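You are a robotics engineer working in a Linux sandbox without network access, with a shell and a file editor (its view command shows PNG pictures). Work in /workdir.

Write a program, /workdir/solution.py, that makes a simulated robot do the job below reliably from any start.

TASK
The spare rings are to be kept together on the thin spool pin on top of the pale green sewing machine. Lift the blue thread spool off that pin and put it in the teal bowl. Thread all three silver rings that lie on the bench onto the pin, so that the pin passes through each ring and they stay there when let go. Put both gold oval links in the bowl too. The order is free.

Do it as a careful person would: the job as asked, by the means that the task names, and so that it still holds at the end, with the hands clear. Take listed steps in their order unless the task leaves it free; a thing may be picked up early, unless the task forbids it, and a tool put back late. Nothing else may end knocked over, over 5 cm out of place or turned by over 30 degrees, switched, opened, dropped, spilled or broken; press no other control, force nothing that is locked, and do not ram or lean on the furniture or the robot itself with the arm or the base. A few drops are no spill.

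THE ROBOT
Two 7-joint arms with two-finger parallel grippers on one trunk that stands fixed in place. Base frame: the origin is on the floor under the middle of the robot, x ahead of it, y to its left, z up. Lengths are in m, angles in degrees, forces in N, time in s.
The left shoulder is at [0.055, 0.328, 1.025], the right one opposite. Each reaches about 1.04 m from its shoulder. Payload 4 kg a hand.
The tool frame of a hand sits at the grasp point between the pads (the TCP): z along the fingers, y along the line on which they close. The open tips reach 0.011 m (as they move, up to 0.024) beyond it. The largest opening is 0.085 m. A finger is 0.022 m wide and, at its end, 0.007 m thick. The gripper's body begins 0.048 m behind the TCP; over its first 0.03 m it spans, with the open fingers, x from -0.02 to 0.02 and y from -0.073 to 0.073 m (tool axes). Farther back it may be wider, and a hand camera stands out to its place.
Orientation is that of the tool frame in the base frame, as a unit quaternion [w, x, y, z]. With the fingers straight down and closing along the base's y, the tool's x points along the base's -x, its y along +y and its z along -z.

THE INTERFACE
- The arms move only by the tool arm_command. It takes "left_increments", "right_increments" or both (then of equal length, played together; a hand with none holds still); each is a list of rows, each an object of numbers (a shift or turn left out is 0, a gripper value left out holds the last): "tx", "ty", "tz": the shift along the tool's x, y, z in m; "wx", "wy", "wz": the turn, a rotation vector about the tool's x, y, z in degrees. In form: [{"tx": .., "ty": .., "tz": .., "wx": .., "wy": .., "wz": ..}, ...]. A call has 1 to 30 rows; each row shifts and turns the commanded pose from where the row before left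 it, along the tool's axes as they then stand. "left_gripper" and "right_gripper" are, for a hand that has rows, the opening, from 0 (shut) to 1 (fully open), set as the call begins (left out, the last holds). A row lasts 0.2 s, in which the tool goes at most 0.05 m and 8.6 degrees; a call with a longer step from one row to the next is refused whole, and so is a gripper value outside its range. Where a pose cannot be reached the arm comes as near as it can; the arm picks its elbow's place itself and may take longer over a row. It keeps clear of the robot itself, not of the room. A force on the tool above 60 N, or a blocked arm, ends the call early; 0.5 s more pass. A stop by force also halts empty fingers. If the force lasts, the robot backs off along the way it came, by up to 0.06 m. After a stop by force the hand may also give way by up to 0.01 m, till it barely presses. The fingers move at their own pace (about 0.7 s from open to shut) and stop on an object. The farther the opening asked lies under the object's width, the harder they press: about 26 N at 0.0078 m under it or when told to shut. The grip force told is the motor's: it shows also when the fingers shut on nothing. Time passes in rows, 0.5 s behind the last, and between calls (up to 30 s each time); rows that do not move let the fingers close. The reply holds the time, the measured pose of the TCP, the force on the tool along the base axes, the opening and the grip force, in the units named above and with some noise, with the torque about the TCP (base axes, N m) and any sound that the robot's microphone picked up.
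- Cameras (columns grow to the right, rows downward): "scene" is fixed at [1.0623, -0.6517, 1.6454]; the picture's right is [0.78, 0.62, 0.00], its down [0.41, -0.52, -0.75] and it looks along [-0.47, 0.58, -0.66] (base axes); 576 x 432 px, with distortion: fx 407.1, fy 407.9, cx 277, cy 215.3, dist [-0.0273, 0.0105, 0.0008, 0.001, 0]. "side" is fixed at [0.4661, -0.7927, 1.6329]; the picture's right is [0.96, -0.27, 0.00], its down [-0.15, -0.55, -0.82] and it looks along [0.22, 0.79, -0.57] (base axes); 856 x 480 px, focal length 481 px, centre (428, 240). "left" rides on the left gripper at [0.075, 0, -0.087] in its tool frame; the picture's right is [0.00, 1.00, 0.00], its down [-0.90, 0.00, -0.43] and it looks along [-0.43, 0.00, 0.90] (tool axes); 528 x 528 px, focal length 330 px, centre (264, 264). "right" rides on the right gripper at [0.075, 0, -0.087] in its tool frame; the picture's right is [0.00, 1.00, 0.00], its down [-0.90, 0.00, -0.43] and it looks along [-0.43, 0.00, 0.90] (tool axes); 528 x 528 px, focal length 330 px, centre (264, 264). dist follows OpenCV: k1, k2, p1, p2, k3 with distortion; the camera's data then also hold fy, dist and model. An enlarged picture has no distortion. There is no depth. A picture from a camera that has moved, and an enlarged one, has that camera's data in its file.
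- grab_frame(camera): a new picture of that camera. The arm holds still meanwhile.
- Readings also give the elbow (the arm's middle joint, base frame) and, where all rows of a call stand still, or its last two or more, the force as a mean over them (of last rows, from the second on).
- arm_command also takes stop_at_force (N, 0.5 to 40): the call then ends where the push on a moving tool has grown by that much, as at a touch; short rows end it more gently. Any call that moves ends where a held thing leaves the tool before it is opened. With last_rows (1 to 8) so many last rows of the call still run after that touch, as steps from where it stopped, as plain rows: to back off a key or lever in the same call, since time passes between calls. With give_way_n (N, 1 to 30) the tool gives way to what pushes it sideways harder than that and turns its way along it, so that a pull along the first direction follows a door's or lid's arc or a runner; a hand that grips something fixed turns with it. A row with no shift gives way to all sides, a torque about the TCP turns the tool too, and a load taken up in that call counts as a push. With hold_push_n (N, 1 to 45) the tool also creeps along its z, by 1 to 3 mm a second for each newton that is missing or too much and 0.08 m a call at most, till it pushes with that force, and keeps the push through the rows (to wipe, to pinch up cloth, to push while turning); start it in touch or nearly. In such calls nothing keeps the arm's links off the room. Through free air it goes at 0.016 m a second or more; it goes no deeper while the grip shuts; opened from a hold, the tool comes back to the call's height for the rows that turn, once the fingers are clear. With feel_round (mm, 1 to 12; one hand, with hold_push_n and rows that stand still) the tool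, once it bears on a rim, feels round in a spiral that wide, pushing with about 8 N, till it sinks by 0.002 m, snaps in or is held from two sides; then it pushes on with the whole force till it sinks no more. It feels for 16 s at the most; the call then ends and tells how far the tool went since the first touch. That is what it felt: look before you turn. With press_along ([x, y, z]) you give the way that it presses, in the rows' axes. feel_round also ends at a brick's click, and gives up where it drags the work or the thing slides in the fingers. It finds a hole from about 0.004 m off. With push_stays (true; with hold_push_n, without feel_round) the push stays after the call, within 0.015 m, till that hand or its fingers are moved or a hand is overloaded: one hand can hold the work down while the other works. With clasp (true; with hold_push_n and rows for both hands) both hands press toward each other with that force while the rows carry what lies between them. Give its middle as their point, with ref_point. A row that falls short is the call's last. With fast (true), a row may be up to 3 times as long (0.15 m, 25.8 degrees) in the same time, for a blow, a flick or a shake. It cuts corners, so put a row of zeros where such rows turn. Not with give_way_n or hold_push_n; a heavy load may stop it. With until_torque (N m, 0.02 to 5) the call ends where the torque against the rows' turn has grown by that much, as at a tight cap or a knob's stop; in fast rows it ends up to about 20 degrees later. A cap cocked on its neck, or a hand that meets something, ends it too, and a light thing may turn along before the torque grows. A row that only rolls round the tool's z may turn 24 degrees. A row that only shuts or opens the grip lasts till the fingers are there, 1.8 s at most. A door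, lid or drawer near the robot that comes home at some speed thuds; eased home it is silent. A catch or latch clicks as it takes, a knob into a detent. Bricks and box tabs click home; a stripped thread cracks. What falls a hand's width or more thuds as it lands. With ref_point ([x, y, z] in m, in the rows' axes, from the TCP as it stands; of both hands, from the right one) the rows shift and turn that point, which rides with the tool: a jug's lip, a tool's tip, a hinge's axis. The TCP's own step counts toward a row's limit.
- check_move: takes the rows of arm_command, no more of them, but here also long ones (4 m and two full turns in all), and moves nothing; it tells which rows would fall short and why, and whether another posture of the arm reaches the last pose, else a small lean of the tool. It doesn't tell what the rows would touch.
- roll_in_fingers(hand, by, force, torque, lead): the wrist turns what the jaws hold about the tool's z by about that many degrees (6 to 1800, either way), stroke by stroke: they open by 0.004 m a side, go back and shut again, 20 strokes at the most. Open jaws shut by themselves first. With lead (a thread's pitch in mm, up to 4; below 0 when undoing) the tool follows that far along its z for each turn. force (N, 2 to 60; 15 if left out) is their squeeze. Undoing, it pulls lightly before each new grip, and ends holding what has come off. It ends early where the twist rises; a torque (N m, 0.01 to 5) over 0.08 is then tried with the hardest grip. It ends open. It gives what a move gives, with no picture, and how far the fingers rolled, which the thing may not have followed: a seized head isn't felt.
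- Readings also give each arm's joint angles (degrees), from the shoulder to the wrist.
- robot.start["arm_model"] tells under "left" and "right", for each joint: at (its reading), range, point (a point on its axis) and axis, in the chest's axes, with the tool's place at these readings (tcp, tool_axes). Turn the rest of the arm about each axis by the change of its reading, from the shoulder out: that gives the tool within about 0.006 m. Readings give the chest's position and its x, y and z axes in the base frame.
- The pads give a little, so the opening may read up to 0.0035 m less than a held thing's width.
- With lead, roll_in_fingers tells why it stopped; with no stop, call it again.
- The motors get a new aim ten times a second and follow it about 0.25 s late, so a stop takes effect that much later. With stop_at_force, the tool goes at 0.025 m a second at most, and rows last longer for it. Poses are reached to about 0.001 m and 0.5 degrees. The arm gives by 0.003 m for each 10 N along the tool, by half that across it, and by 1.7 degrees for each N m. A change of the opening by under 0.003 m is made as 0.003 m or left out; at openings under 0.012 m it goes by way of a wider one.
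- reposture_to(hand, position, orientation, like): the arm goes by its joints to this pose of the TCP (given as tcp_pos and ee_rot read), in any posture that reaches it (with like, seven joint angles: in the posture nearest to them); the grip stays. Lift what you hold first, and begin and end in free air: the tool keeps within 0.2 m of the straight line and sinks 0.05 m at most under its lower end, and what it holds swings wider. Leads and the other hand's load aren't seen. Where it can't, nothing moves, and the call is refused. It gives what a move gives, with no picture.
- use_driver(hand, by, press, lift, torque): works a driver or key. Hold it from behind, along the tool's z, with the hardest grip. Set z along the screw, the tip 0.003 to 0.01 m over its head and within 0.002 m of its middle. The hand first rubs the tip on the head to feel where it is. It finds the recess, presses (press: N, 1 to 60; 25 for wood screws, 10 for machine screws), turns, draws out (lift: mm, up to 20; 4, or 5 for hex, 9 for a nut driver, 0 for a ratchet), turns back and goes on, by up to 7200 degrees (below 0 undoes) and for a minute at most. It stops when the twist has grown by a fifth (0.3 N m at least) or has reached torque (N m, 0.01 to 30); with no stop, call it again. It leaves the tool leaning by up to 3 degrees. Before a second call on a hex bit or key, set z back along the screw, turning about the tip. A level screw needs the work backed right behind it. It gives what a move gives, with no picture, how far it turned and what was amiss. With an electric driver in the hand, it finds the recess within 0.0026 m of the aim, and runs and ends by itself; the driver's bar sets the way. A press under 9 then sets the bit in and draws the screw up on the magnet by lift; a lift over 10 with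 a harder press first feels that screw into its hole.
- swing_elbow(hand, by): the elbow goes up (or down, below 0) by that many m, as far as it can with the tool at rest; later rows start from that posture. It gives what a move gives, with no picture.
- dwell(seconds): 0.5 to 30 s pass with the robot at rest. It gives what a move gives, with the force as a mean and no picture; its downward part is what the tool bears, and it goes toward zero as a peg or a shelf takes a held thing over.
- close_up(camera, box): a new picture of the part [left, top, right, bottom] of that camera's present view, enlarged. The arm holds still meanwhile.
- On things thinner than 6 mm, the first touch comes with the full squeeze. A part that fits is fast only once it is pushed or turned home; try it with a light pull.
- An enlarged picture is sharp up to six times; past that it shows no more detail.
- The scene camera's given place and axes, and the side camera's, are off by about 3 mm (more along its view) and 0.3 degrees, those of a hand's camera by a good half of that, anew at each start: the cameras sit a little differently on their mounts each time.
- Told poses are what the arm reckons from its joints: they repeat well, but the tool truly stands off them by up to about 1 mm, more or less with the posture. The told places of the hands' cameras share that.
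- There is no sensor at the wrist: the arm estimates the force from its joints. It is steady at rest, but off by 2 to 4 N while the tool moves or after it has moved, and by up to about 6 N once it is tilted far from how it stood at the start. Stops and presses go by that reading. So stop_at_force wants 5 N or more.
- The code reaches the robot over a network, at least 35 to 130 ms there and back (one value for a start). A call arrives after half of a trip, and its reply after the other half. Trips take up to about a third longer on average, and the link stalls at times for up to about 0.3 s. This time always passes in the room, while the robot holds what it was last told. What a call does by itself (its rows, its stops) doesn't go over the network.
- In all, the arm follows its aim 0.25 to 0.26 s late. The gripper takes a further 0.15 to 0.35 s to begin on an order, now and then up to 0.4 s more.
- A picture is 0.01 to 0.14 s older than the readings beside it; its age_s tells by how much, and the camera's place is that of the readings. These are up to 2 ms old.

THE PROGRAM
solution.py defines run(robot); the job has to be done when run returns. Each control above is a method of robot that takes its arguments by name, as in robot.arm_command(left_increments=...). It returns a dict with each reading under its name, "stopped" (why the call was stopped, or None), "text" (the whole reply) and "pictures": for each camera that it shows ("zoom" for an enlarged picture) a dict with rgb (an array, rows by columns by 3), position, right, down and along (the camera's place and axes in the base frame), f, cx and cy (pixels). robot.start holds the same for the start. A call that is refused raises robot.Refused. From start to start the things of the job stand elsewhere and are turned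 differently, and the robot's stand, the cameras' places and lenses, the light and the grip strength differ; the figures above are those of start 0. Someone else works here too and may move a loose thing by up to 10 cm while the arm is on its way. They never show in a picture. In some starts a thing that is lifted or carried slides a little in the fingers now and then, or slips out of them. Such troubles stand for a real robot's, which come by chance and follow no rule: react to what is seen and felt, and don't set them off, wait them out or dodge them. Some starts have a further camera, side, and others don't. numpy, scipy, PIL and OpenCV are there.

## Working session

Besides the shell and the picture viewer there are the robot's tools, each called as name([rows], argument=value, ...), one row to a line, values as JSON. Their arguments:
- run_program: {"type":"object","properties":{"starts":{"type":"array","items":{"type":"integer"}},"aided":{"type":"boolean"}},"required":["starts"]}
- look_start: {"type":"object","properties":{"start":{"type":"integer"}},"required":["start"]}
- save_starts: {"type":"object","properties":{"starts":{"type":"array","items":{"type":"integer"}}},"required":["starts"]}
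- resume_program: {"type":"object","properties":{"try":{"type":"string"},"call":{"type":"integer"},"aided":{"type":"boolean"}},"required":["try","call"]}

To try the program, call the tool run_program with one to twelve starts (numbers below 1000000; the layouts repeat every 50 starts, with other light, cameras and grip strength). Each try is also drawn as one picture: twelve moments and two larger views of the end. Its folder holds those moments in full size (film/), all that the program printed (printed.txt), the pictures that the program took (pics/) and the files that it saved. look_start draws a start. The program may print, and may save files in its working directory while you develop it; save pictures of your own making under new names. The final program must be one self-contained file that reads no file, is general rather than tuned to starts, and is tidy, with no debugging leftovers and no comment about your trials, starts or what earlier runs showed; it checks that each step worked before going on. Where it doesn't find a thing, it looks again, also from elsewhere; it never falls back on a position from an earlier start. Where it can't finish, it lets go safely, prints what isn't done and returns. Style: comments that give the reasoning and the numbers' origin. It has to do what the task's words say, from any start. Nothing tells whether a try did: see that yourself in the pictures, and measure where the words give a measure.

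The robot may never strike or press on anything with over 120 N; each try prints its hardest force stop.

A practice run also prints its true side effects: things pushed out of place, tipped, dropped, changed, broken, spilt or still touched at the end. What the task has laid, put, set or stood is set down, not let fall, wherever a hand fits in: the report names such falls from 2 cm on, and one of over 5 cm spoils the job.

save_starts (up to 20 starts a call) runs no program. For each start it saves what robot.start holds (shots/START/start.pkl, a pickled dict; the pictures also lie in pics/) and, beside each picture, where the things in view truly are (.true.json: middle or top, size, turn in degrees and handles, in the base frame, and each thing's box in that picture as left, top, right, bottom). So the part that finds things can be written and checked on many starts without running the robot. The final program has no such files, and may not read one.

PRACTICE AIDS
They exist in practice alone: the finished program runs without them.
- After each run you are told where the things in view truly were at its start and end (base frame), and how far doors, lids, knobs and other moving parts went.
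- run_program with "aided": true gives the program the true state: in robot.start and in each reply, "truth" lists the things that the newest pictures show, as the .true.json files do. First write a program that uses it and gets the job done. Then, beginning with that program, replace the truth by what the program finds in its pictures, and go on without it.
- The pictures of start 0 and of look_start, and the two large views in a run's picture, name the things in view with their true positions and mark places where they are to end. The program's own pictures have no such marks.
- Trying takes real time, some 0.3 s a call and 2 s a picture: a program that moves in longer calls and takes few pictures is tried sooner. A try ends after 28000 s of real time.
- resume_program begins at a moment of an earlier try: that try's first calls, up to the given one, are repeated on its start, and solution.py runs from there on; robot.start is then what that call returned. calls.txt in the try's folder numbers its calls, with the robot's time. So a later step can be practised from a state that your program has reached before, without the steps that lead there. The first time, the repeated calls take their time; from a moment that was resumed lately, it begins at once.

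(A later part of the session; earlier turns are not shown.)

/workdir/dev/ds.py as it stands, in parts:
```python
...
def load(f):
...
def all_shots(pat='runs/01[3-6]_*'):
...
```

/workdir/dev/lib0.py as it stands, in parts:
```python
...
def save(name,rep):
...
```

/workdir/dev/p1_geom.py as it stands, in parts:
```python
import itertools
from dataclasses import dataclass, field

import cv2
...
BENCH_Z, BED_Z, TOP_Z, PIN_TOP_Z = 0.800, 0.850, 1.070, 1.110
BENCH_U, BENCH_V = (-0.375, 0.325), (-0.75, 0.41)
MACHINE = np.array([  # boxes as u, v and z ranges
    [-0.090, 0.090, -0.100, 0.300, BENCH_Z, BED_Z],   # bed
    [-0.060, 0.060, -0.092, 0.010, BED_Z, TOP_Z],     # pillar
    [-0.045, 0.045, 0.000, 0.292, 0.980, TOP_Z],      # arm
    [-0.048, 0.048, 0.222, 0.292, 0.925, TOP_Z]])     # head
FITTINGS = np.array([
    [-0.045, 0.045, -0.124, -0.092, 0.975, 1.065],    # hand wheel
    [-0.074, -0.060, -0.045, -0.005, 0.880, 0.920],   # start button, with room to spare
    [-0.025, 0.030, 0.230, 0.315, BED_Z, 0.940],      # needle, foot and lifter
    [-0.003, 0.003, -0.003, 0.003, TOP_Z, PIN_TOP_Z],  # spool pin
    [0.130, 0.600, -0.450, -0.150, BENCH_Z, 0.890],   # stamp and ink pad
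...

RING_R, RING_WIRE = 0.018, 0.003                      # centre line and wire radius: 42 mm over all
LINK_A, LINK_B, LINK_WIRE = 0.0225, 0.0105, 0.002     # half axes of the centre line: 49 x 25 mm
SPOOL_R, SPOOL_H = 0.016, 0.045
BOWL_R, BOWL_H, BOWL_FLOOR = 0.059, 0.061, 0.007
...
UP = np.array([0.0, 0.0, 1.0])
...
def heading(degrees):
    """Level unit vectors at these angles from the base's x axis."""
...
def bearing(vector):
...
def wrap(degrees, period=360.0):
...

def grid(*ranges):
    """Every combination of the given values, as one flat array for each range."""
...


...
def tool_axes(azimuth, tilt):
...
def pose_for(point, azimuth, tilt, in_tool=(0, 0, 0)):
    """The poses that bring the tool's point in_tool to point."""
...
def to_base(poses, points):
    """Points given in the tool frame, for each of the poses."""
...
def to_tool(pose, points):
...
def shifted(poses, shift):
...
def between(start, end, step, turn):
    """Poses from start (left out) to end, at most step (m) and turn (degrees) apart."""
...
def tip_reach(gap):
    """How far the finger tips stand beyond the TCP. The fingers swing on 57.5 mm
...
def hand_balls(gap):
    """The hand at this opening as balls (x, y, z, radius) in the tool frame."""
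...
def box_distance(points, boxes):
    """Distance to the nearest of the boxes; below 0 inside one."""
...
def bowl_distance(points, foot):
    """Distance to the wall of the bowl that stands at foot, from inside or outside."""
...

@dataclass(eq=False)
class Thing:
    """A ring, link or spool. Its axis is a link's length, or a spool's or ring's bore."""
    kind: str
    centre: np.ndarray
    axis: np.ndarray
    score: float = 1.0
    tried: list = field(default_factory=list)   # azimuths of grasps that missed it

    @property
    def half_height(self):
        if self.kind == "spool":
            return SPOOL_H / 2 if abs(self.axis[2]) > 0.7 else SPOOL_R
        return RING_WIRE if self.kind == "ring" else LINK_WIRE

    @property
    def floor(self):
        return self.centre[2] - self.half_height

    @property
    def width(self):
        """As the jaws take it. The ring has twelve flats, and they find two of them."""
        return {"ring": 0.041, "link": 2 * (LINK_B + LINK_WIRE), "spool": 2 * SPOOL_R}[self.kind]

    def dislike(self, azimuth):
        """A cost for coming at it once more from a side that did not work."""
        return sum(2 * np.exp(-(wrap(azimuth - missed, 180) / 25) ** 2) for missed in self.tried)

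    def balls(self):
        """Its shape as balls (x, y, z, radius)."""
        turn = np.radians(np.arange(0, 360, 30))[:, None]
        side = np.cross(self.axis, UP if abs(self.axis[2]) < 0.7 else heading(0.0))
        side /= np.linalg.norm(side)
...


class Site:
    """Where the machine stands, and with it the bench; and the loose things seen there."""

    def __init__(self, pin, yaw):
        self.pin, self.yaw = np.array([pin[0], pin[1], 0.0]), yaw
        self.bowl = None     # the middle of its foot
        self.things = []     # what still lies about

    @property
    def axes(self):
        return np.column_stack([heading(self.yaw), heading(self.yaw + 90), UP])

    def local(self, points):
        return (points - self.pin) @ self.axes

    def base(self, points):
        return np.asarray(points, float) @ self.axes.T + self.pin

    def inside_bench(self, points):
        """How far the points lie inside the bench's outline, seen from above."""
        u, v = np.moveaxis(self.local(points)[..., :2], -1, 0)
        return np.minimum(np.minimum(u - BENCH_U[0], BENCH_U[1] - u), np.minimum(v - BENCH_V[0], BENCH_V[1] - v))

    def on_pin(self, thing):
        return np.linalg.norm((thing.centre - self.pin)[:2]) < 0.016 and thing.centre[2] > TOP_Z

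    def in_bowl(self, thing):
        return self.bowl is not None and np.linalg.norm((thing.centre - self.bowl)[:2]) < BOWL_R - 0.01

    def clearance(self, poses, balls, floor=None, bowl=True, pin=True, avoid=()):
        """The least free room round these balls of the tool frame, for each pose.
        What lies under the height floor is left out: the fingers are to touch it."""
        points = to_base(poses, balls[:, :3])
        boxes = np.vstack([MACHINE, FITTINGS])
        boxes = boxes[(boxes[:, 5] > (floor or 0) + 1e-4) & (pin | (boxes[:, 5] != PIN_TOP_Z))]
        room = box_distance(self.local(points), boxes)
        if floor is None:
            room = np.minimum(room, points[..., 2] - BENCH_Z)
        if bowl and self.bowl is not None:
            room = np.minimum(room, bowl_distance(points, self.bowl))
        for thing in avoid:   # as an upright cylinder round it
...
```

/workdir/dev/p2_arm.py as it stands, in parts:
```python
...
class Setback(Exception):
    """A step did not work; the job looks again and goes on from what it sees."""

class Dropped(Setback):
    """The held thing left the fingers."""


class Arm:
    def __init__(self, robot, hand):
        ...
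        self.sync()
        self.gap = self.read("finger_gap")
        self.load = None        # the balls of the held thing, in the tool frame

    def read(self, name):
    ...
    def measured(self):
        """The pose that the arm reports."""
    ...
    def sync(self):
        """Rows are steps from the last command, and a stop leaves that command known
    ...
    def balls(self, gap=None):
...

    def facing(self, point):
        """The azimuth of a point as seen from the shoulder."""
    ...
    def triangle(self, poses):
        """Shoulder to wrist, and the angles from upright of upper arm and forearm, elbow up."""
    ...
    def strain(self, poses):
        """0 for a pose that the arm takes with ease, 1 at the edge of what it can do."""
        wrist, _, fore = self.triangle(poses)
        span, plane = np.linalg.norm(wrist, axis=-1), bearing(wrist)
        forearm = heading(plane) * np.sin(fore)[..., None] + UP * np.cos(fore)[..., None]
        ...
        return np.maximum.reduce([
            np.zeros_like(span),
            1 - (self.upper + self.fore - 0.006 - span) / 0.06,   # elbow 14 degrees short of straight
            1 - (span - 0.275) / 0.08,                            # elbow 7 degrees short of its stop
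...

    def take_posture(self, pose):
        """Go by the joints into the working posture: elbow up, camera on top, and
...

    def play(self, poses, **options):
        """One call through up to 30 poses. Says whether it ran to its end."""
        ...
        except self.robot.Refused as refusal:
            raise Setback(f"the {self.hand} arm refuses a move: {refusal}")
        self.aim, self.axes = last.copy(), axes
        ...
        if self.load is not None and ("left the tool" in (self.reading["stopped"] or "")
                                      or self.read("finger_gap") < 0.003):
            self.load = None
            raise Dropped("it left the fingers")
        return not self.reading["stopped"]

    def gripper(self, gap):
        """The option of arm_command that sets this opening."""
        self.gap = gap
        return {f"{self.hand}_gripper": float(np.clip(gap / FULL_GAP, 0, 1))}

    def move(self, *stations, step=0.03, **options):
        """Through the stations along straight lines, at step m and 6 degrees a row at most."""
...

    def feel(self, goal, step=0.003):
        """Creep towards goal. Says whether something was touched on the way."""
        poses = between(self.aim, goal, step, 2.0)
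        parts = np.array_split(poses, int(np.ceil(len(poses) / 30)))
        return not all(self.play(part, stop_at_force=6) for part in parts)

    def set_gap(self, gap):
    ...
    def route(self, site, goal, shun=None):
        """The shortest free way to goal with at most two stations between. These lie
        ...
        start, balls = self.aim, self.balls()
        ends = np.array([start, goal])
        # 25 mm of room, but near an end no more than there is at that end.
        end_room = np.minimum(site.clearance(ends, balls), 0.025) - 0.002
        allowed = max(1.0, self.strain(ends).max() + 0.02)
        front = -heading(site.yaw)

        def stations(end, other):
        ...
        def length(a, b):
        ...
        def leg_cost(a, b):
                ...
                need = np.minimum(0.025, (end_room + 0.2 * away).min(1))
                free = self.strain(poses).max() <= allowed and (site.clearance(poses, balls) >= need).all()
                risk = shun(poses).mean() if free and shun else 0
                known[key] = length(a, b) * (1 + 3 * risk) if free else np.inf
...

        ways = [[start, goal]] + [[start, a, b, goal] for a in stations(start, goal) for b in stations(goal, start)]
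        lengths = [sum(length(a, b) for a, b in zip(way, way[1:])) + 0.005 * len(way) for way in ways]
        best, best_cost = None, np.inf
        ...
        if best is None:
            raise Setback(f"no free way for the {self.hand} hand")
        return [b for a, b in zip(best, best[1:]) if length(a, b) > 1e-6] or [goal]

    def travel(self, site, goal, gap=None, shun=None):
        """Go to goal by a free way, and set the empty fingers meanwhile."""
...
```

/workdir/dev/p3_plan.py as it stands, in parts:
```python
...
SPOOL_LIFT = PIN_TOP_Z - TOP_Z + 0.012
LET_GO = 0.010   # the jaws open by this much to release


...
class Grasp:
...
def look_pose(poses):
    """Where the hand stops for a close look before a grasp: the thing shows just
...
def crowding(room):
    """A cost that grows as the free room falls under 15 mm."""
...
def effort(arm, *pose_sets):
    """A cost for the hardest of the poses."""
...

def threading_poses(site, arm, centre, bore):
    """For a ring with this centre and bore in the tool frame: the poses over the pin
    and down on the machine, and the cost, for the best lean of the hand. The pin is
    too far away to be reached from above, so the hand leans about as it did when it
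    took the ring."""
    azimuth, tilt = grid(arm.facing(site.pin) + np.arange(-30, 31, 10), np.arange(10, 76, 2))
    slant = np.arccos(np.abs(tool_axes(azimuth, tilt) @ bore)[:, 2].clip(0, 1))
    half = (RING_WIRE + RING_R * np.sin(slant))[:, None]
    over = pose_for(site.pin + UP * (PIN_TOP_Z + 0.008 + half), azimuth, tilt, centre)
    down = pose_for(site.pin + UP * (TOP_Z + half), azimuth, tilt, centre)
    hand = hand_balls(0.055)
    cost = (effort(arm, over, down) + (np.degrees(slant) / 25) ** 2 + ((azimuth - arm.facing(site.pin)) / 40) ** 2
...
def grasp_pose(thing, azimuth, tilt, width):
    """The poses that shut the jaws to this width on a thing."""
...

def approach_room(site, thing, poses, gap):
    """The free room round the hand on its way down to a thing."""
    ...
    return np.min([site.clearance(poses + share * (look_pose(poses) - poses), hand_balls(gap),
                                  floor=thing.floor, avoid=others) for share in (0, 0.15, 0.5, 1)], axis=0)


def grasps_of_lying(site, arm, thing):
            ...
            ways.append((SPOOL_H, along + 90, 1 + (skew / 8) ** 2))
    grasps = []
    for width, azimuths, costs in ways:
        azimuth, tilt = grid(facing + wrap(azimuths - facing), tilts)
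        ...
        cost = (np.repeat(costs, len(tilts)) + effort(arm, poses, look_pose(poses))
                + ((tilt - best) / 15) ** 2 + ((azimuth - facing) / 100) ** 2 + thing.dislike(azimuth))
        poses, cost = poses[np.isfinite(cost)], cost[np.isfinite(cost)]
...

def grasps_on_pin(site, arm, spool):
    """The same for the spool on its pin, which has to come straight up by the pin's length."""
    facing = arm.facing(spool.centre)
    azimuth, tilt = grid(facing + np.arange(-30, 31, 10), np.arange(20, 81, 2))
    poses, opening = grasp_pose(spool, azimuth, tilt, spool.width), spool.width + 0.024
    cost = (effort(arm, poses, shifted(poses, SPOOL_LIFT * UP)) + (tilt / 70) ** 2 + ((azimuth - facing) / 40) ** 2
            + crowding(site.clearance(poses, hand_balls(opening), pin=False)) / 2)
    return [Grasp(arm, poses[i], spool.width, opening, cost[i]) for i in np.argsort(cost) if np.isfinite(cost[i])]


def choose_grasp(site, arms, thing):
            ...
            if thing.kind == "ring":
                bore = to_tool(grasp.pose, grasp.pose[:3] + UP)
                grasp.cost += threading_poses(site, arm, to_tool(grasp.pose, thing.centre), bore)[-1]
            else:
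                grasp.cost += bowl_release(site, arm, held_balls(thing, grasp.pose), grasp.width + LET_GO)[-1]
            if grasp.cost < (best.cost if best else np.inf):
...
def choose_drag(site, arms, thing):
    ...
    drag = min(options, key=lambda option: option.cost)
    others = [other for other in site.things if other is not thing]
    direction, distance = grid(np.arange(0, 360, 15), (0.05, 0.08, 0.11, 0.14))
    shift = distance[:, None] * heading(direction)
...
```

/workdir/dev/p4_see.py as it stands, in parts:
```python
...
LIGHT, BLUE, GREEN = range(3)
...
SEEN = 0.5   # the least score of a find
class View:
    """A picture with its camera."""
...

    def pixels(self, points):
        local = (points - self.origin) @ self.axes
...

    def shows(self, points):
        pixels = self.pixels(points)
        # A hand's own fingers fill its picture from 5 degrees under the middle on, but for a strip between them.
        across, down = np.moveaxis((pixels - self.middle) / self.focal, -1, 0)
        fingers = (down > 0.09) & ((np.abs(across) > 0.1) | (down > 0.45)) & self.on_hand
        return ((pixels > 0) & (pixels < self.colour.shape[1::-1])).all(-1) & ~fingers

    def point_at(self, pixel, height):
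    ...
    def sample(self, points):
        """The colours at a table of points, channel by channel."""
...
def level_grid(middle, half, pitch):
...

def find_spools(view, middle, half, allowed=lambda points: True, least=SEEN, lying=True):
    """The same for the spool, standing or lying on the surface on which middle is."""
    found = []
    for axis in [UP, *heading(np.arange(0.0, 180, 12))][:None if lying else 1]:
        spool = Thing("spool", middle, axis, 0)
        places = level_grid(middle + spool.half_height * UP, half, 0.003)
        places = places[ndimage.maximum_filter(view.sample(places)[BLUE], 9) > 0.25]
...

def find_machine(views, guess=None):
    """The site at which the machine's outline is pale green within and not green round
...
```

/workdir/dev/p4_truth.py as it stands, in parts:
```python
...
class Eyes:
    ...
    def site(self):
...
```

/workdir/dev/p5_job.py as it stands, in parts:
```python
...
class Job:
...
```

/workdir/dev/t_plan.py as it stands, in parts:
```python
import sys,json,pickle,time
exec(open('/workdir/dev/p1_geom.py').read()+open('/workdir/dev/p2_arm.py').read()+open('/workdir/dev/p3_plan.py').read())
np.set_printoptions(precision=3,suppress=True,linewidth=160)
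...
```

View /tmp/m.png

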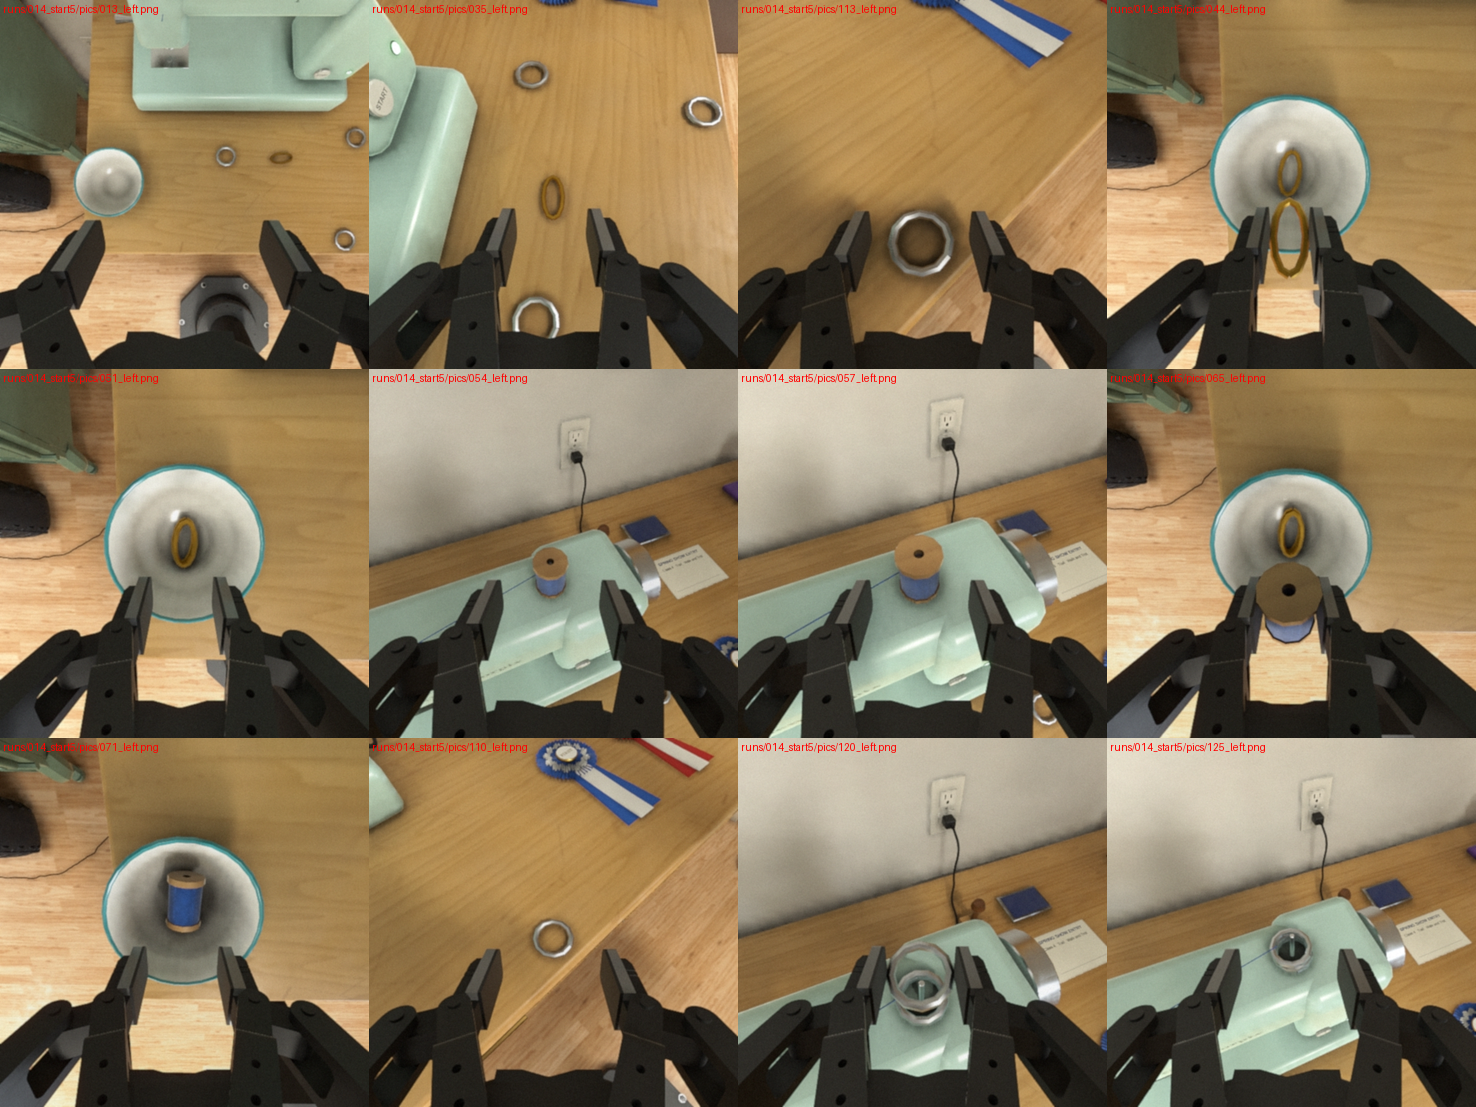

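```bash
cd /workdir; grep -h "stack" runs/014_*/printed.txt | tr '\n' ' '; echo; mkdir -p dev/old; cp dev/p[1-5]_*.py dev/old/
python3 - <<'E'
import re
p='/workdir/dev/p1_geom.py'; s=open(p).read()
s=s.replace('''import itertools
from dataclasses import dataclass, field
''','''"""Put the spool and the two links in the bowl, and thread the three rings on the spool pin."""
import copy
import itertools
from dataclasses import dataclass
''')
s=s.replace('''BENCH_U, BENCH_V =''','''FLOORS = (BENCH_Z, BED_Z, TOP_Z)   # where a thing can come to lie
BENCH_U, BENCH_V =''')
s=s.replace('''RING_R, RING_WIRE = 0.018''','''# In this order: links lie flat only in an empty bowl, and the rings need the bare pin.
WANTED = {"link": 2, "spool": 1, "ring": 3}
RING_R, RING_WIRE = 0.018''')
s=s.replace('''def grid(*ranges):''','''def apart(points, other):
    """Distance as seen from above."""
    return np.linalg.norm((points - other)[..., :2], axis=-1)


def grid(*ranges):''')
a=s.index('@dataclass(eq=False)'); b=s.index('    def balls(self):')
s=s[:a]+'''@dataclass(eq=False)
class Thing:
    """A ring, link or spool, or one of the rosettes that are to be left alone.
    Its axis is a link's length, or a spool's or ring's bore."""
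    kind: str
    centre: np.ndarray
    axis: np.ndarray
    score: float = 1.0   # how well a picture agreed with it

    @property
    def upright(self):
        return abs(self.axis[2]) > 0.7

    @property
    def half_height(self):
        spool = SPOOL_H / 2 if self.upright else SPOOL_R
        return {"ring": RING_WIRE, "link": LINK_WIRE, "spool": spool, "rosette": 0.006}[self.kind]

    @property
    def floor(self):
        return self.centre[2] - self.half_height

    @property
    def width(self):
        """As the jaws take it. The ring has twelve flats, and they find two of them."""
        return {"ring": 0.041, "link": 2 * (LINK_B + LINK_WIRE), "spool": 2 * SPOOL_R}[self.kind]

'''+s[b:]
s=s.replace("UP if abs(self.axis[2]) < 0.7 else heading(0.0))","heading(0.0) if self.upright else UP)")
a=s.index('class Site:')
s=s[:a]+'''class Site:
    """Where the machine stands, and with it the bench; and what is known of the things there."""

    def __init__(self, pin, yaw):
        self.pin, self.yaw = np.array([pin[0], pin[1], 0.0]), yaw
        self.bowl = None                         # the middle of its foot
        self.things = []                         # what still lies about
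        self.done = dict.fromkeys(WANTED, 0)     # what is in its place
        self.tries = []                          # place and azimuth of each attempt at a thing

    @property
    def axes(self):
        return np.column_stack([heading(self.yaw), heading(self.yaw + 90), UP])

    def local(self, points):
        return (points - self.pin) @ self.axes

    def base(self, points):
        return np.asarray(points, float) @ self.axes.T + self.pin

    def forget(self, thing):
        """Drop what is noted at this thing's place, and give it. Two things are 25 mm apart at least."""
        same = [old for old in self.things if old.kind == thing.kind and apart(old.centre, thing.centre) < 0.02]
        self.things = [old for old in self.things if old not in same]
        return same

    def note(self, thing):
        thing.score = max(old.score for old in (thing, *self.forget(thing)))
        self.things.append(thing)

    def tried(self, thing):
        """The azimuths from which the thing was tried where it now lies."""
        return [azimuth for place, azimuth in self.tries if np.linalg.norm(place - thing.centre) < 0.02]

    def on_pin(self, thing):
        return apart(thing.centre, self.pin) < 0.016 and thing.centre[2] > TOP_Z and thing.upright

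    def in_bowl(self, thing):
        return self.bowl is not None and apart(thing.centre, self.bowl) < 0.04

    def inside_bench(self, points):
        """How far the points lie inside the bench's outline, seen from above."""
        u, v = np.moveaxis(self.local(points)[..., :2], -1, 0)
        return np.minimum(np.minimum(u - BENCH_U[0], BENCH_U[1] - u), np.minimum(v - BENCH_V[0], BENCH_V[1] - v))

    def floor_under(self, points):
        """The height of the surface under each point; 0 beside the bench."""
        local = self.local(points)[..., None, :]
        within = ((local[..., :2] > MACHINE[:, 0:4:2]) & (local[..., :2] < MACHINE[:, 1:4:2])).all(-1)
        tops = MACHINE[:, 5] * (within & (local[..., 2] > MACHINE[:, 4]))
        return np.maximum(tops.max(-1), BENCH_Z * (self.inside_bench(points) > -0.01))

    def spots(self):
        """Places, 3 cm apart, at which a small thing could lie."""
        u, v, floor = grid(np.arange(-0.36, 0.3, 0.03), np.arange(-0.72, 0.41, 0.03), FLOORS)
        points = self.base(np.column_stack([u, v, floor + RING_WIRE]))
        return points[self.floor_under(points) == floor]

    def hides(self, eye, points):
        """Whether the machine or the bowl is in the line of sight to each point."""
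        start, sight = self.local(eye), self.local(points) - self.local(eye) + 1e-9
        faces = (MACHINE.reshape(-1, 3, 2) - start[:, None]) / sight[..., None, :, None]
        enter, leave = faces.min(-1).max(-1), faces.max(-1).min(-1)
        hidden = ((enter < leave) & (enter < 1) & (leave > 0)).any(-1)
        if self.bowl is not None:
            to_rim = (BENCH_Z + BOWL_H - eye[2]) / sight[..., 2:]
            through_rim = apart(eye + to_rim * (points - eye), self.bowl) < BOWL_R
            hidden |= (points[..., 2] < BED_Z) & (through_rim | (apart(points, self.bowl) < 0.04))
        return hidden

    def clearance(self, poses, balls, floor=None, bowl=True, pin=True, avoid=()):
        """The least free room round these balls of the tool frame, for each pose.
        What lies under the height floor is left out: the fingers are to touch it."""
        points = to_base(poses, balls[:, :3])
        boxes = np.vstack([MACHINE, FITTINGS])
        boxes = boxes[(boxes[:, 5] > (floor or 0) + 1e-4) & (pin | (boxes[:, 5] != PIN_TOP_Z))]
        room = box_distance(self.local(points), boxes)
        if floor is None:
            room = np.minimum(room, points[..., 2] - BENCH_Z)
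        if bowl and self.bowl is not None:
            room = np.minimum(room, bowl_distance(points, self.bowl))
        for thing in avoid:   # as an upright cylinder round it
            radius = {"ring": 0.021, "link": 0.023, "spool": 0.026, "rosette": 0.045}[thing.kind]
            above = points[..., 2] - thing.centre[2] - thing.half_height
            room = np.minimum(room, np.maximum(apart(points, thing.centre) - radius, above))
        return (room - balls[:, 3]).min(-1)
'''
open(p,'w').write(s)

p='/workdir/dev/p2_arm.py'; s=open(p).read()
s=s.replace('''class Dropped(Setback):
    """The held thing left the fingers."""
''','''class Stuck(Setback):
    """An arm finds no way to a pose, or does not arrive there."""


class Lost(Setback):
    """A thing is not in the fingers, or not where it was last known to be."""

    def __init__(self, what, place):
        super().__init__(what)
        self.place = place
''')
s=s.replace('''        self.gap = self.read("finger_gap")
        self.load = None        # the balls of the held thing, in the tool frame
''','''        self.gap = self.asked = self.read("finger_gap")
        self.load = None        # the balls of the held thing, in the tool frame
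        self.way_out = []       # the poses by which it leaves a tight place
        self.partner = None     # the other arm
        # It waits outwards, well above the machine, and so far out that the upper arm leans forwards.
        azimuth = 40 * np.sign(self.shoulder[1])
        self.parking = np.array([*(self.shoulder + 0.48 * heading(azimuth))[:2], 1.20, azimuth, 12])
''')
s=s.replace("        wrist, _, fore = self.triangle(poses)\n        span","        wrist, upper, fore = self.triangle(poses)\n        span")
s=s.replace('''            np.zeros_like(span),
''','''            np.clip(1 - np.degrees(upper) / 12, 0, 0.7),          # upright, two joints share one axis and wind up
''')
a=s.index('    def take_posture'); b=s.index('    def play(')
s=s[:a]+'''    def wound(self):
        """Whether the joints have drifted so far from the working posture that one may meet its stop."""
        angles = np.array(self.read("joint angles"))
        return angles[1] < 0 or np.abs(angles[2::2]).max() > 50

    def take_posture(self):
        """Go by the joints to the parking pose in the working posture: elbow up, camera
        on top, and the three rolling joints at the middle of their range."""
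        pose = self.parking
        wrist, upper, fore = self.triangle(pose)
        upper, fore = np.degrees([upper, fore])
        like = [self.first_axis * bearing(wrist), upper, 0, fore - upper, 0, 180 - pose[4] - fore, 0]
        x, y, z, w = Rotation.from_matrix(tool_axes(pose[3], pose[4])).as_quat()
        try:
            self.reading = self.robot.reposture_to(hand=self.hand, position=pose[:3].tolist(), like=[
                float(angle) for angle in like], orientation=[float(c) for c in (w, x, y, z)])
        except self.robot.Refused as refusal:
            raise Stuck(f"the {self.hand} arm cannot take its posture: {refusal}")
        self.aim, self.axes = pose.copy(), tool_axes(pose[3], pose[4])
        self.check_arrival(pose)

    def check_arrival(self, pose):
        now = self.measured()
        if self.reading["stopped"] or np.linalg.norm(now[:3] - pose[:3]) > 0.008 or np.abs(now - pose)[3:].max() > 3:
            self.sync()
            raise Stuck(f"the {self.hand} arm did not get there ({self.reading['stopped']})")

'''+s[b:]
s=s.replace('raise Setback(f"the {self.hand} arm refuses','raise Stuck(f"the {self.hand} arm refuses')
s=s.replace('''                                      or self.read("finger_gap") < 0.003):
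            self.load = None
            raise Dropped("it left the fingers")
''','''                                      or self.read("finger_gap") < self.asked + 0.003):
            place, self.load = self.load_place(), None
            raise Lost("it slipped out of the fingers", place)
''')
s=s.replace('''    def facing(self, point):''','''    def load_place(self):
        return to_base(self.measured(), self.load[:, :3]).mean(0)

    def facing(self, point):''')
s=s.replace('''        self.gap = gap
        return {f"{self.hand}_gripper"''','''        self.gap = self.asked = gap
        return {f"{self.hand}_gripper"''')
s=s.replace('''    def feel(self, goal, step=0.003):
        """Creep towards goal. Says whether something was touched on the way."""
        poses = between(self.aim, goal, step, 2.0)
        parts = np.array_split(poses, int(np.ceil(len(poses) / 30)))
        return not all(self.play(part, stop_at_force=6) for part in parts)
''','''    def feel(self, goal, force=6):
        """Creep to goal, or until something is touched; 6 N is just above the error of the
        force reading. Gives how far above goal the hand ends."""
        poses = between(self.aim, goal, 0.004, 2.0)
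        for part in np.array_split(poses, int(np.ceil(len(poses) / 30))):
            if not self.play(part, stop_at_force=force):
                break
        return self.measured()[2] - goal[2]

    def back_out(self):
        way, self.way_out = self.way_out, []
        if way:
            self.move(*way, step=0.015)
''')
s=s.replace('''        ends = np.array([start, goal])
        # 25 mm of room, but near an end no more than there is at that end.
        end_room = np.minimum(site.clearance(ends, balls), 0.025) - 0.002
''','''        ends = np.array([start, goal])
        tall = [thing for thing in site.things if thing.kind == "spool"]
        # 25 mm of room, but near an end no more than there is at that end.
        end_room = np.minimum(site.clearance(ends, balls, avoid=tall), 0.025) - 0.002
''')
s=s.replace('''                free = self.strain(poses).max() <= allowed and (site.clearance(poses, balls) >= need).all()
''','''                free = self.strain(poses).max() <= allowed and (site.clearance(poses, balls, avoid=tall) >= need).all()
''')
s=s.replace('''        ways = [[start, goal]] + [[start, a, b, goal] for a in stations(start, goal) for b in stations(goal, start)]
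''','''        def level_with(pose, other):
            return shifted(pose, (other - pose)[2] * UP)

        near, far = stations(start, goal), stations(goal, start)
        pairs = [*itertools.product(near, far), *((a, level_with(a, goal)) for a in near),
                 *((level_with(b, start), b) for b in far)]
        ways = [[start, goal]] + [[start, a, b, goal] for a, b in pairs]
''')
s=s.replace('raise Setback(f"no free way','raise Stuck(f"no free way')
a=s.index('    def travel(')
s=s[:a]+'''    def park(self, site):
        """Out of the other arm's way, with the joints unwound."""
        if np.linalg.norm((self.aim - self.parking)[:3]) > 0.02:
            try:
                self.move(*self.route(site, self.parking), step=0.04)
            except Stuck:
                if self.aim[2] < 1.19:   # a change of posture sinks by 5 cm and must stay over the spool
                    raise
        if self.wound() or np.linalg.norm((self.aim - self.parking)[:3]) > 0.02:
            self.take_posture()

    def travel(self, site, goal, gap=None, shun=None):
        """Go to goal by a free way, and set the empty fingers meanwhile. One arm works at a time."""
        self.partner.park(site)
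        options = {} if gap is None else self.gripper(gap)
        self.move(*self.route(site, goal, shun), step=0.04 if self.load is None else 0.03, **options)
'''
open(p,'w').write(s)
E
git diff --no-index --stat dev/old/p2_arm.py dev/p2_arm.py | tail -1
```

```text
   stack 0.0012 False    stack 0.0069 True    stack 0.0128 True    stack 0.0002 False    stack 0.0033 False    stack 0.0095 True    stack -0.0010 False    stack 0.0027 False    stack 0.0085 True    stack 0.0017 False    stack -0.0000 False    stack 0.0036 False    stack -0.0003 False    stack 0.0045 False    stack 0.0105 True    stack 0.0003 False    stack 0.0057 False    stack 0.0113 True bash: git: command not found
```

```bash
cd /workdir; python3 - <<'E'
p='/workdir/dev/p3_plan.py'; s=open(p).read()
s=s.replace('''LET_GO = 0.010   # the jaws open by this much to release
''','''SQUEEZE = 0.010   # asked under a thing's width: the full force, yet emptied jaws do not shut on the pin
LET_GO = 0.010    # the jaws open by this much to release
''')
s=s.replace('''def threading_poses(site, arm, centre, bore):
    """For a ring with this centre and bore in the tool frame: the poses over the pin
    and down on the machine, and the cost, for the best lean of the hand. The pin is
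    too far away to be reached from above, so the hand leans about as it did when it
    took the ring."""
''','''def dislike(site, thing, azimuth):
    """A cost for coming at a thing once more from a side that did not work."""
    return sum(2 * np.exp(-(wrap(azimuth - tried, 180) / 25) ** 2) for tried in site.tried(thing))


def threading_poses(site, arm, ring, pose):
    """For a ring that is taken in this pose: the poses over the pin and down on the
    stack, and the cost, for the best lean of the hand. The pin is too far away to
    be reached from above, so the hand leans about as it did when it took the ring."""
    centre, bore = to_tool(pose, np.array([ring.centre, pose[:3] + UP]))
''')
s=s.replace('''    over = pose_for(site.pin + UP * (PIN_TOP_Z + 0.008 + half), azimuth, tilt, centre)
    down = pose_for(site.pin + UP * (TOP_Z + half), azimuth, tilt, centre)
''','''    over = pose_for(site.pin + UP * (PIN_TOP_Z + 0.005 + half), azimuth, tilt, centre)
    down = pose_for(site.pin + UP * (TOP_Z + 2 * RING_WIRE * site.done["ring"] + half), azimuth, tilt, centre)
''')
a=s.index('def approach_room'); b=s.index('    grasps = []\n    for width')
s=s[:a]+'''def obstacles(site, thing):
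    """The other things; but not a rosette on which this one lies."""
    return [other for other in site.things if other is not thing
            and (other.kind != "rosette" or apart(other.centre, thing.centre) > 0.06)]


def approach_room(site, thing, poses, gap):
    """The free room round the hand on its way down to a thing."""
    balls, others = hand_balls(gap), obstacles(site, thing) if gap > 0 else ()
    if site.in_bowl(thing):   # the tips are to touch its floor
        balls = balls[balls[:, 2] < tip_reach(gap) - 0.015]
    return np.min([site.clearance(poses + share * (look_pose(poses) - poses), balls, floor=thing.floor, avoid=others)
                   for share in (0, 0.15, 0.5, 1)], axis=0)


def grasps_of_lying(site, arm, thing):
    """Grasps on a thing that lies or stands on a surface, the best first."""
    facing = arm.facing(thing.centre)
    # A link is held from 30 degrees of tilt on, the thicker ring also with less. A spool is
    # to end lying in the bowl, where the hand is upright. Past 64 the hand's body touches down.
    least, best = {"link": (32, 44), "ring": (20, 44), "spool": (0, 48 if thing.upright else 15)}[thing.kind]
    tilts = np.arange(0 if site.in_bowl(thing) else least, 65, 4)
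    if thing.upright:   # round from above
        ways = [(thing.width, facing + np.arange(-130, 131, 10), np.zeros(27))]
    else:   # across its length, where it settles in the jaws by itself
        half_turn, skew = grid((0, 180), np.arange(-20, 21, 5))
        along = bearing(thing.axis) + half_turn + skew
        ways = [(thing.width, along, (skew / 12) ** 2)]
        if thing.kind == "spool":   # or by its flat ends
            ways.append((SPOOL_H, along + 90, 1 + (skew / 8) ** 2))
'''+s[b:]
s=s.replace("+ thing.dislike(azimuth))","+ dislike(site, thing, azimuth))")
s=s.replace('''def grasps_on_pin(site, arm, spool):
    """The same for the spool on its pin, which has to come straight up by the pin's length."""
    facing = arm.facing(spool.centre)
    azimuth, tilt = grid(facing + np.arange(-30, 31, 10), np.arange(20, 81, 2))
    poses, opening = grasp_pose(spool, azimuth, tilt, spool.width), spool.width + 0.024
    cost = (effort(arm, poses, shifted(poses, SPOOL_LIFT * UP)) + (tilt / 70) ** 2 + ((azimuth - facing) / 40) ** 2
            + crowding(site.clearance(poses, hand_balls(opening), pin=False)) / 2)
    return [Grasp(arm, poses[i], spool.width, opening, cost[i]) for i in np.argsort(cost) if np.isfinite(cost[i])]
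''','''def grasps_on_pin(site, arm, thing):
    """The same for what is on the pin, and has to come straight up by the pin's length."""
    facing = arm.facing(thing.centre)
    azimuth, tilt = grid(facing + np.arange(-30, 31, 10), np.arange(20, 81, 2))
    poses, opening = grasp_pose(thing, azimuth, tilt, thing.width), thing.width + 0.024
    hand = hand_balls(opening)
    cost = (effort(arm, poses, shifted(poses, SPOOL_LIFT * UP)) + (tilt / 70) ** 2 + ((azimuth - facing) / 40) ** 2
            + crowding(site.clearance(poses, hand[hand[:, 2] < -0.015], pin=False)) / 2 + dislike(site, thing, azimuth))
    return [Grasp(arm, poses[i], thing.width, opening, cost[i]) for i in np.argsort(cost) if np.isfinite(cost[i])]
''')
s=s.replace('''                bore = to_tool(grasp.pose, grasp.pose[:3] + UP)
                grasp.cost += threading_poses(site, arm, to_tool(grasp.pose, thing.centre), bore)[-1]
            else:
''','''                grasp.cost += threading_poses(site, arm, thing, grasp.pose)[-1]
            elif not site.in_bowl(thing):
''')
s=s.replace('''    others = [other for other in site.things if other is not thing]
    direction, distance''','''    direction, distance''')
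s=s.replace('''floor=thing.floor, avoid=others)
    free = (room.min(0) >= min(room[0, 0], 0.006) - 0.001) & (site.inside_bench(thing.centre + shift) > 0.04)
''','''floor=thing.floor, avoid=obstacles(site, thing))
    beyond = thing.centre + shift + 0.025 * heading(direction)   # it is not to go over an edge
    free = ((room.min(0) >= min(room[0, 0], 0.006) - 0.001) & (site.inside_bench(thing.centre + shift) > 0.04)
            & (np.abs(site.floor_under(beyond) - thing.floor) < 0.001))
''')
s+='''

def resting_pose(site, arm):
    """The pose that lays the arm's load on a clear spot of the bench, leaning as for a grasp."""
    spots = site.spots()
    spots = spots[spots[:, 2] < BED_Z]
    poses = pose_for(spots, arm.facing(spots), 44, arm.load[:, :3].mean(0))
    balls = arm.balls()
    poses = shifted(poses, (BENCH_Z - (to_base(poses[0], balls[:, :3])[:, 2] - balls[:, 3]).min()) * UP)
    room = np.minimum(site.clearance(poses, balls, floor=BENCH_Z, avoid=site.things), site.inside_bench(spots) / 2)
    return poses[np.argmin(effort(arm, poses, look_pose(poses)) + crowding(room / 4) + apart(spots, arm.aim[:3]))]
'''
open(p,'w').write(s)

p='/workdir/dev/p4_see.py'; s=open(p).read()
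s='\n'.join(l for l in s.split('\n') if 'DEBUG' not in l)
s=s.replace('''    def pixels(self, points):''','''    def carried(self, start, end):
        """Where a hand's camera would look if the hand went from the pose start to end."""
        view = copy.copy(self)
        view.origin = to_base(end, to_tool(start, self.origin[None]))[0]
        view.axes = tool_axes(*end[3:]) @ tool_axes(*start[3:]).T @ self.axes
        return view

    def pixels(self, points):''')
s=s.replace('''    def shows(self, points):
        pixels = self.pixels(points)
        # A hand's own fingers fill its picture from 5 degrees under the middle on, but for a strip between them.
        across, down = np.moveaxis((pixels - self.middle) / self.focal, -1, 0)
        fingers = (down > 0.09) & ((np.abs(across) > 0.1) | (down > 0.45)) & self.on_hand
        return ((pixels > 0) & (pixels < self.colour.shape[1::-1])).all(-1) & ~fingers
''','''    def shows(self, points, margin=0):
        pixels = self.pixels(points)
        # A hand's own fingers fill its picture from 5 degrees under the middle on, but for a strip between them.
        across, down = np.moveaxis((pixels + [0, margin] - self.middle) / self.focal, -1, 0)
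        fingers = (down > 0.09) & ((np.abs(across) > 0.1) | (down > 0.45)) & self.on_hand
        return ((pixels > margin) & (pixels + margin < self.colour.shape[1::-1])).all(-1) & ~fingers
''')
s=s.replace('''def find_machine(''','''def find(view, kind, foot, half, allowed=lambda points: True, least=SEEN):
    """Things of a kind that rest at the height of foot, within half of it."""
    if kind == "spool":
        return find_spools(view, foot, half, allowed, least)
    return find_loops(view, kind, foot + Thing(kind, foot, UP).half_height * UP, half, allowed, least)


def find_machine(''')
s=s.replace('''def find_spools(view, middle, half, allowed=lambda points: True, least=SEEN, lying=True):
    """The same for the spool, standing or lying on the surface on which middle is."""
    found = []
    for axis in [UP, *heading(np.arange(0.0, 180, 12))][:None if lying else 1]:
        spool = Thing("spool", middle, axis, 0)
        places = level_grid(middle + spool''','''def find_spools(view, foot, half, allowed, least):
    """The best place for the spool, standing or lying on the surface on which foot is."""
    found = []
    for axis in [UP, *heading(np.arange(0.0, 180, 12))]:
        spool = Thing("spool", foot, axis, 0)
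        places = level_grid(foot + spool''')
open(p,'w').write(s)
E
cat > /tmp/t_a.py <<'E'
import numpy as np; np.set_printoptions(suppress=True,linewidth=170,precision=3)
import sys,time,collections; sys.path.insert(0,'dev')
from ds import *
for p in ('p1_geom','p4_see'): exec(open(f'dev/{p}.py').read())
A=all_shots('runs/01[34]_*')
pins={s['run']:t for s in A for t in s['truth'] if t['name']=='spool pin'}
R=collections.defaultdict(list)
for s in A:
    if s['zoom'] or s['camera']=='scene' or not s['truth']: continue
    site=Site(pins[s['run']]['top'],pins[s['run']]['yaw']+90); v=View(load(s['file']),True)
    if s['tag'] in('pre spool','hover spool'):
        sp=[t for t in s['truth'] if t['name']=='thread spool'][0]
        if sp['centre'][2]<1.05: continue
        b=find_loops(v,'bore',site.pin+UP*(TOP_Z+SPOOL_H),0.025,least=0.2)
        f=find(v,'spool',site.pin+UP*TOP_Z,0.03,least=0.1)
        R[s['tag']].append([b[0].score,apart(b[0].centre,site.pin)*1000,b[1].score if len(b)>1 else 0,f[0].score,apart(f[0].centre,site.pin)*1000,f[0].upright])
    if s['tag'] in('after bowl spool','after bowl link','over bowl spool','over bowl link'):
        b=[t for t in s['truth'] if t['name']=='bowl'][0]; foot=np.array([*b['centre'][:2],BENCH_Z])
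        P=level_grid(foot+0.022*UP,0.035,0.002); c=v.sample(P)[BLUE]; m=(apart(P,foot)<0.035)&v.shows(P)
        R[s['tag']].append([(c[m]>0.3).sum()*4,(c[m]<-0.4).sum()*4])
    if s['tag']=='after pin ring':
        n=sum(1 for t in s['truth'] if t['name']=='harness ring' and apart(np.array(t['centre']),site.pin)<0.015)
        if n: 
            f=find(v,'ring',site.pin+UP*(TOP_Z+0.006*(n-1)),0.02,least=0.2)
            R['ring%d'%n].append([f[0].score,apart(f[0].centre,site.pin)*1000])
for k in R: print(k); print(np.array(R[k]).T)
E
python3 /tmp/t_a.py
```

```text
Traceback (most recent call last):
  File "/tmp/t_a.py", line 16, in <module>
    R[s['tag']].append([b[0].score,apart(b[0].centre,site.pin)*1000,b[1].score if len(b)>1 else 0,f[0].score,apart(f[0].centre,site.pin)*1000,f[0].upright])
                                                                                                  ~^^^
IndexError: list index out of range
```

```bash
cd /workdir; sed -i "s/        R\[s\['tag'\]\].append(\[b\[0\].score/        f=f or [Thing('spool',site.pin,UP,0)]\n&/" /tmp/t_a.py; python3 /tmp/t_a.py
```

```text
over bowl link
[[  0   0   0   0   0   0   0   0   0   0   0   0   0   0   0   0   0   0   0]
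 [228 704 156 668 168 568 128 136 784 168 596 264 708 156 564 240 644 148 628]]
after bowl link
[[  0   0   0   0   0   0   0   0   0   0   0   0   0   0   0   0   0   0   0]
 [440 768 452 948 376 548 452 436 876 420 684 492 708 364 712 500 956 448 760]]
pre spool
[[0.809 0.857 0.856 0.784 0.76  0.758 0.839 0.751 0.825]
 [1.768 1.836 2.06  2.829 1.541 1.375 1.56  0.665 2.319]
 [0.275 0.215 0.216 0.249 0.209 0.261 0.219 0.243 0.291]
 [0.627 0.    0.    0.636 0.135 0.466 0.497 0.424 0.601]
 [1.98  0.    0.    3.148 1.486 1.318 1.873 1.051 1.174]
 [1.    1.    1.    1.    1.    1.    1.    1.    1.   ]]
over bowl spool
[[   0    0   16    0    0    0    0    0    0]
 [1576  944  532 1592  824 1168  812 1572 1272]]
after bowl spool
[[ 716    0    4 1008  884  912 1008  936  992]
 [ 700 1384  148  316  276  392  428  444  136]]
ring1
[[0.737 0.74  0.701 0.731 0.699 0.723 0.75  0.734 0.728]
 [2.593 1.89  1.765 2.629 1.07  2.175 5.287 3.101 3.408]]
ring2
[[0.719 0.737 0.712 0.728 0.692 0.727 0.69  0.739]
 [4.079 0.342 3.135 2.001 0.949 2.146 3.796 3.161]]
ring3
[[0.688 0.668 0.694 0.619 0.603 0.659]
 [0.402 3.607 0.845 1.952 4.264 2.979]]
hover spool
[[0.895 0.779 0.773 0.743 0.83  0.759 0.807]
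 [1.625 2.724 1.642 1.743 1.692 0.753 2.748]
 [0.223 0.317 0.245 0.313 0.369 0.302 0.318]
 [0.    0.631 0.152 0.501 0.539 0.37  0.679]
 [0.    2.841 2.223 1.307 2.115 0.74  1.118]
 [1.    1.    1.    1.    1.    1.    1.   ]]
```

```bash
cd /workdir; python3 - <<'E'
import sys; sys.path.insert(0,'dev')
from ds import *
import numpy as np
A=all_shots('runs/01[34]_*')
fs=[s['file'] for s in A if s['tag']=='pre spool' and s['truth'] and [t for t in s['truth'] if t['name']=='thread spool'][0]['centre'][2]>1.05][:5]
fs+=[s['file'] for s in A if s['tag']=='after bowl spool' and s['truth']][:5]
from PIL import Image
W=Image.new('RGB',(1500,600))
for i,f in enumerate(fs):
    im=Image.open(f).crop((164,190,364,390) if i<5 else (164,140,364,340)).resize((300,300),Image.LANCZOS); W.paste(im,(300*(i%5),300*(i//5)))
W.save('/tmp/m.png'); print(fs)
E
```

```text
['runs/013_start0/pics/068_left.png', 'runs/013_start28/pics/055_left.png', 'runs/014_start22/pics/052_left.png', 'runs/014_start4/pics/057_left.png', 'runs/014_start5/pics/054_left.png', 'runs/013_start0/pics/083_left.png', 'runs/013_start28/pics/070_left.png', 'runs/014_start22/pics/069_left.png', 'runs/014_start4/pics/075_left.png', 'runs/014_start5/pics/071_left.png']
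```

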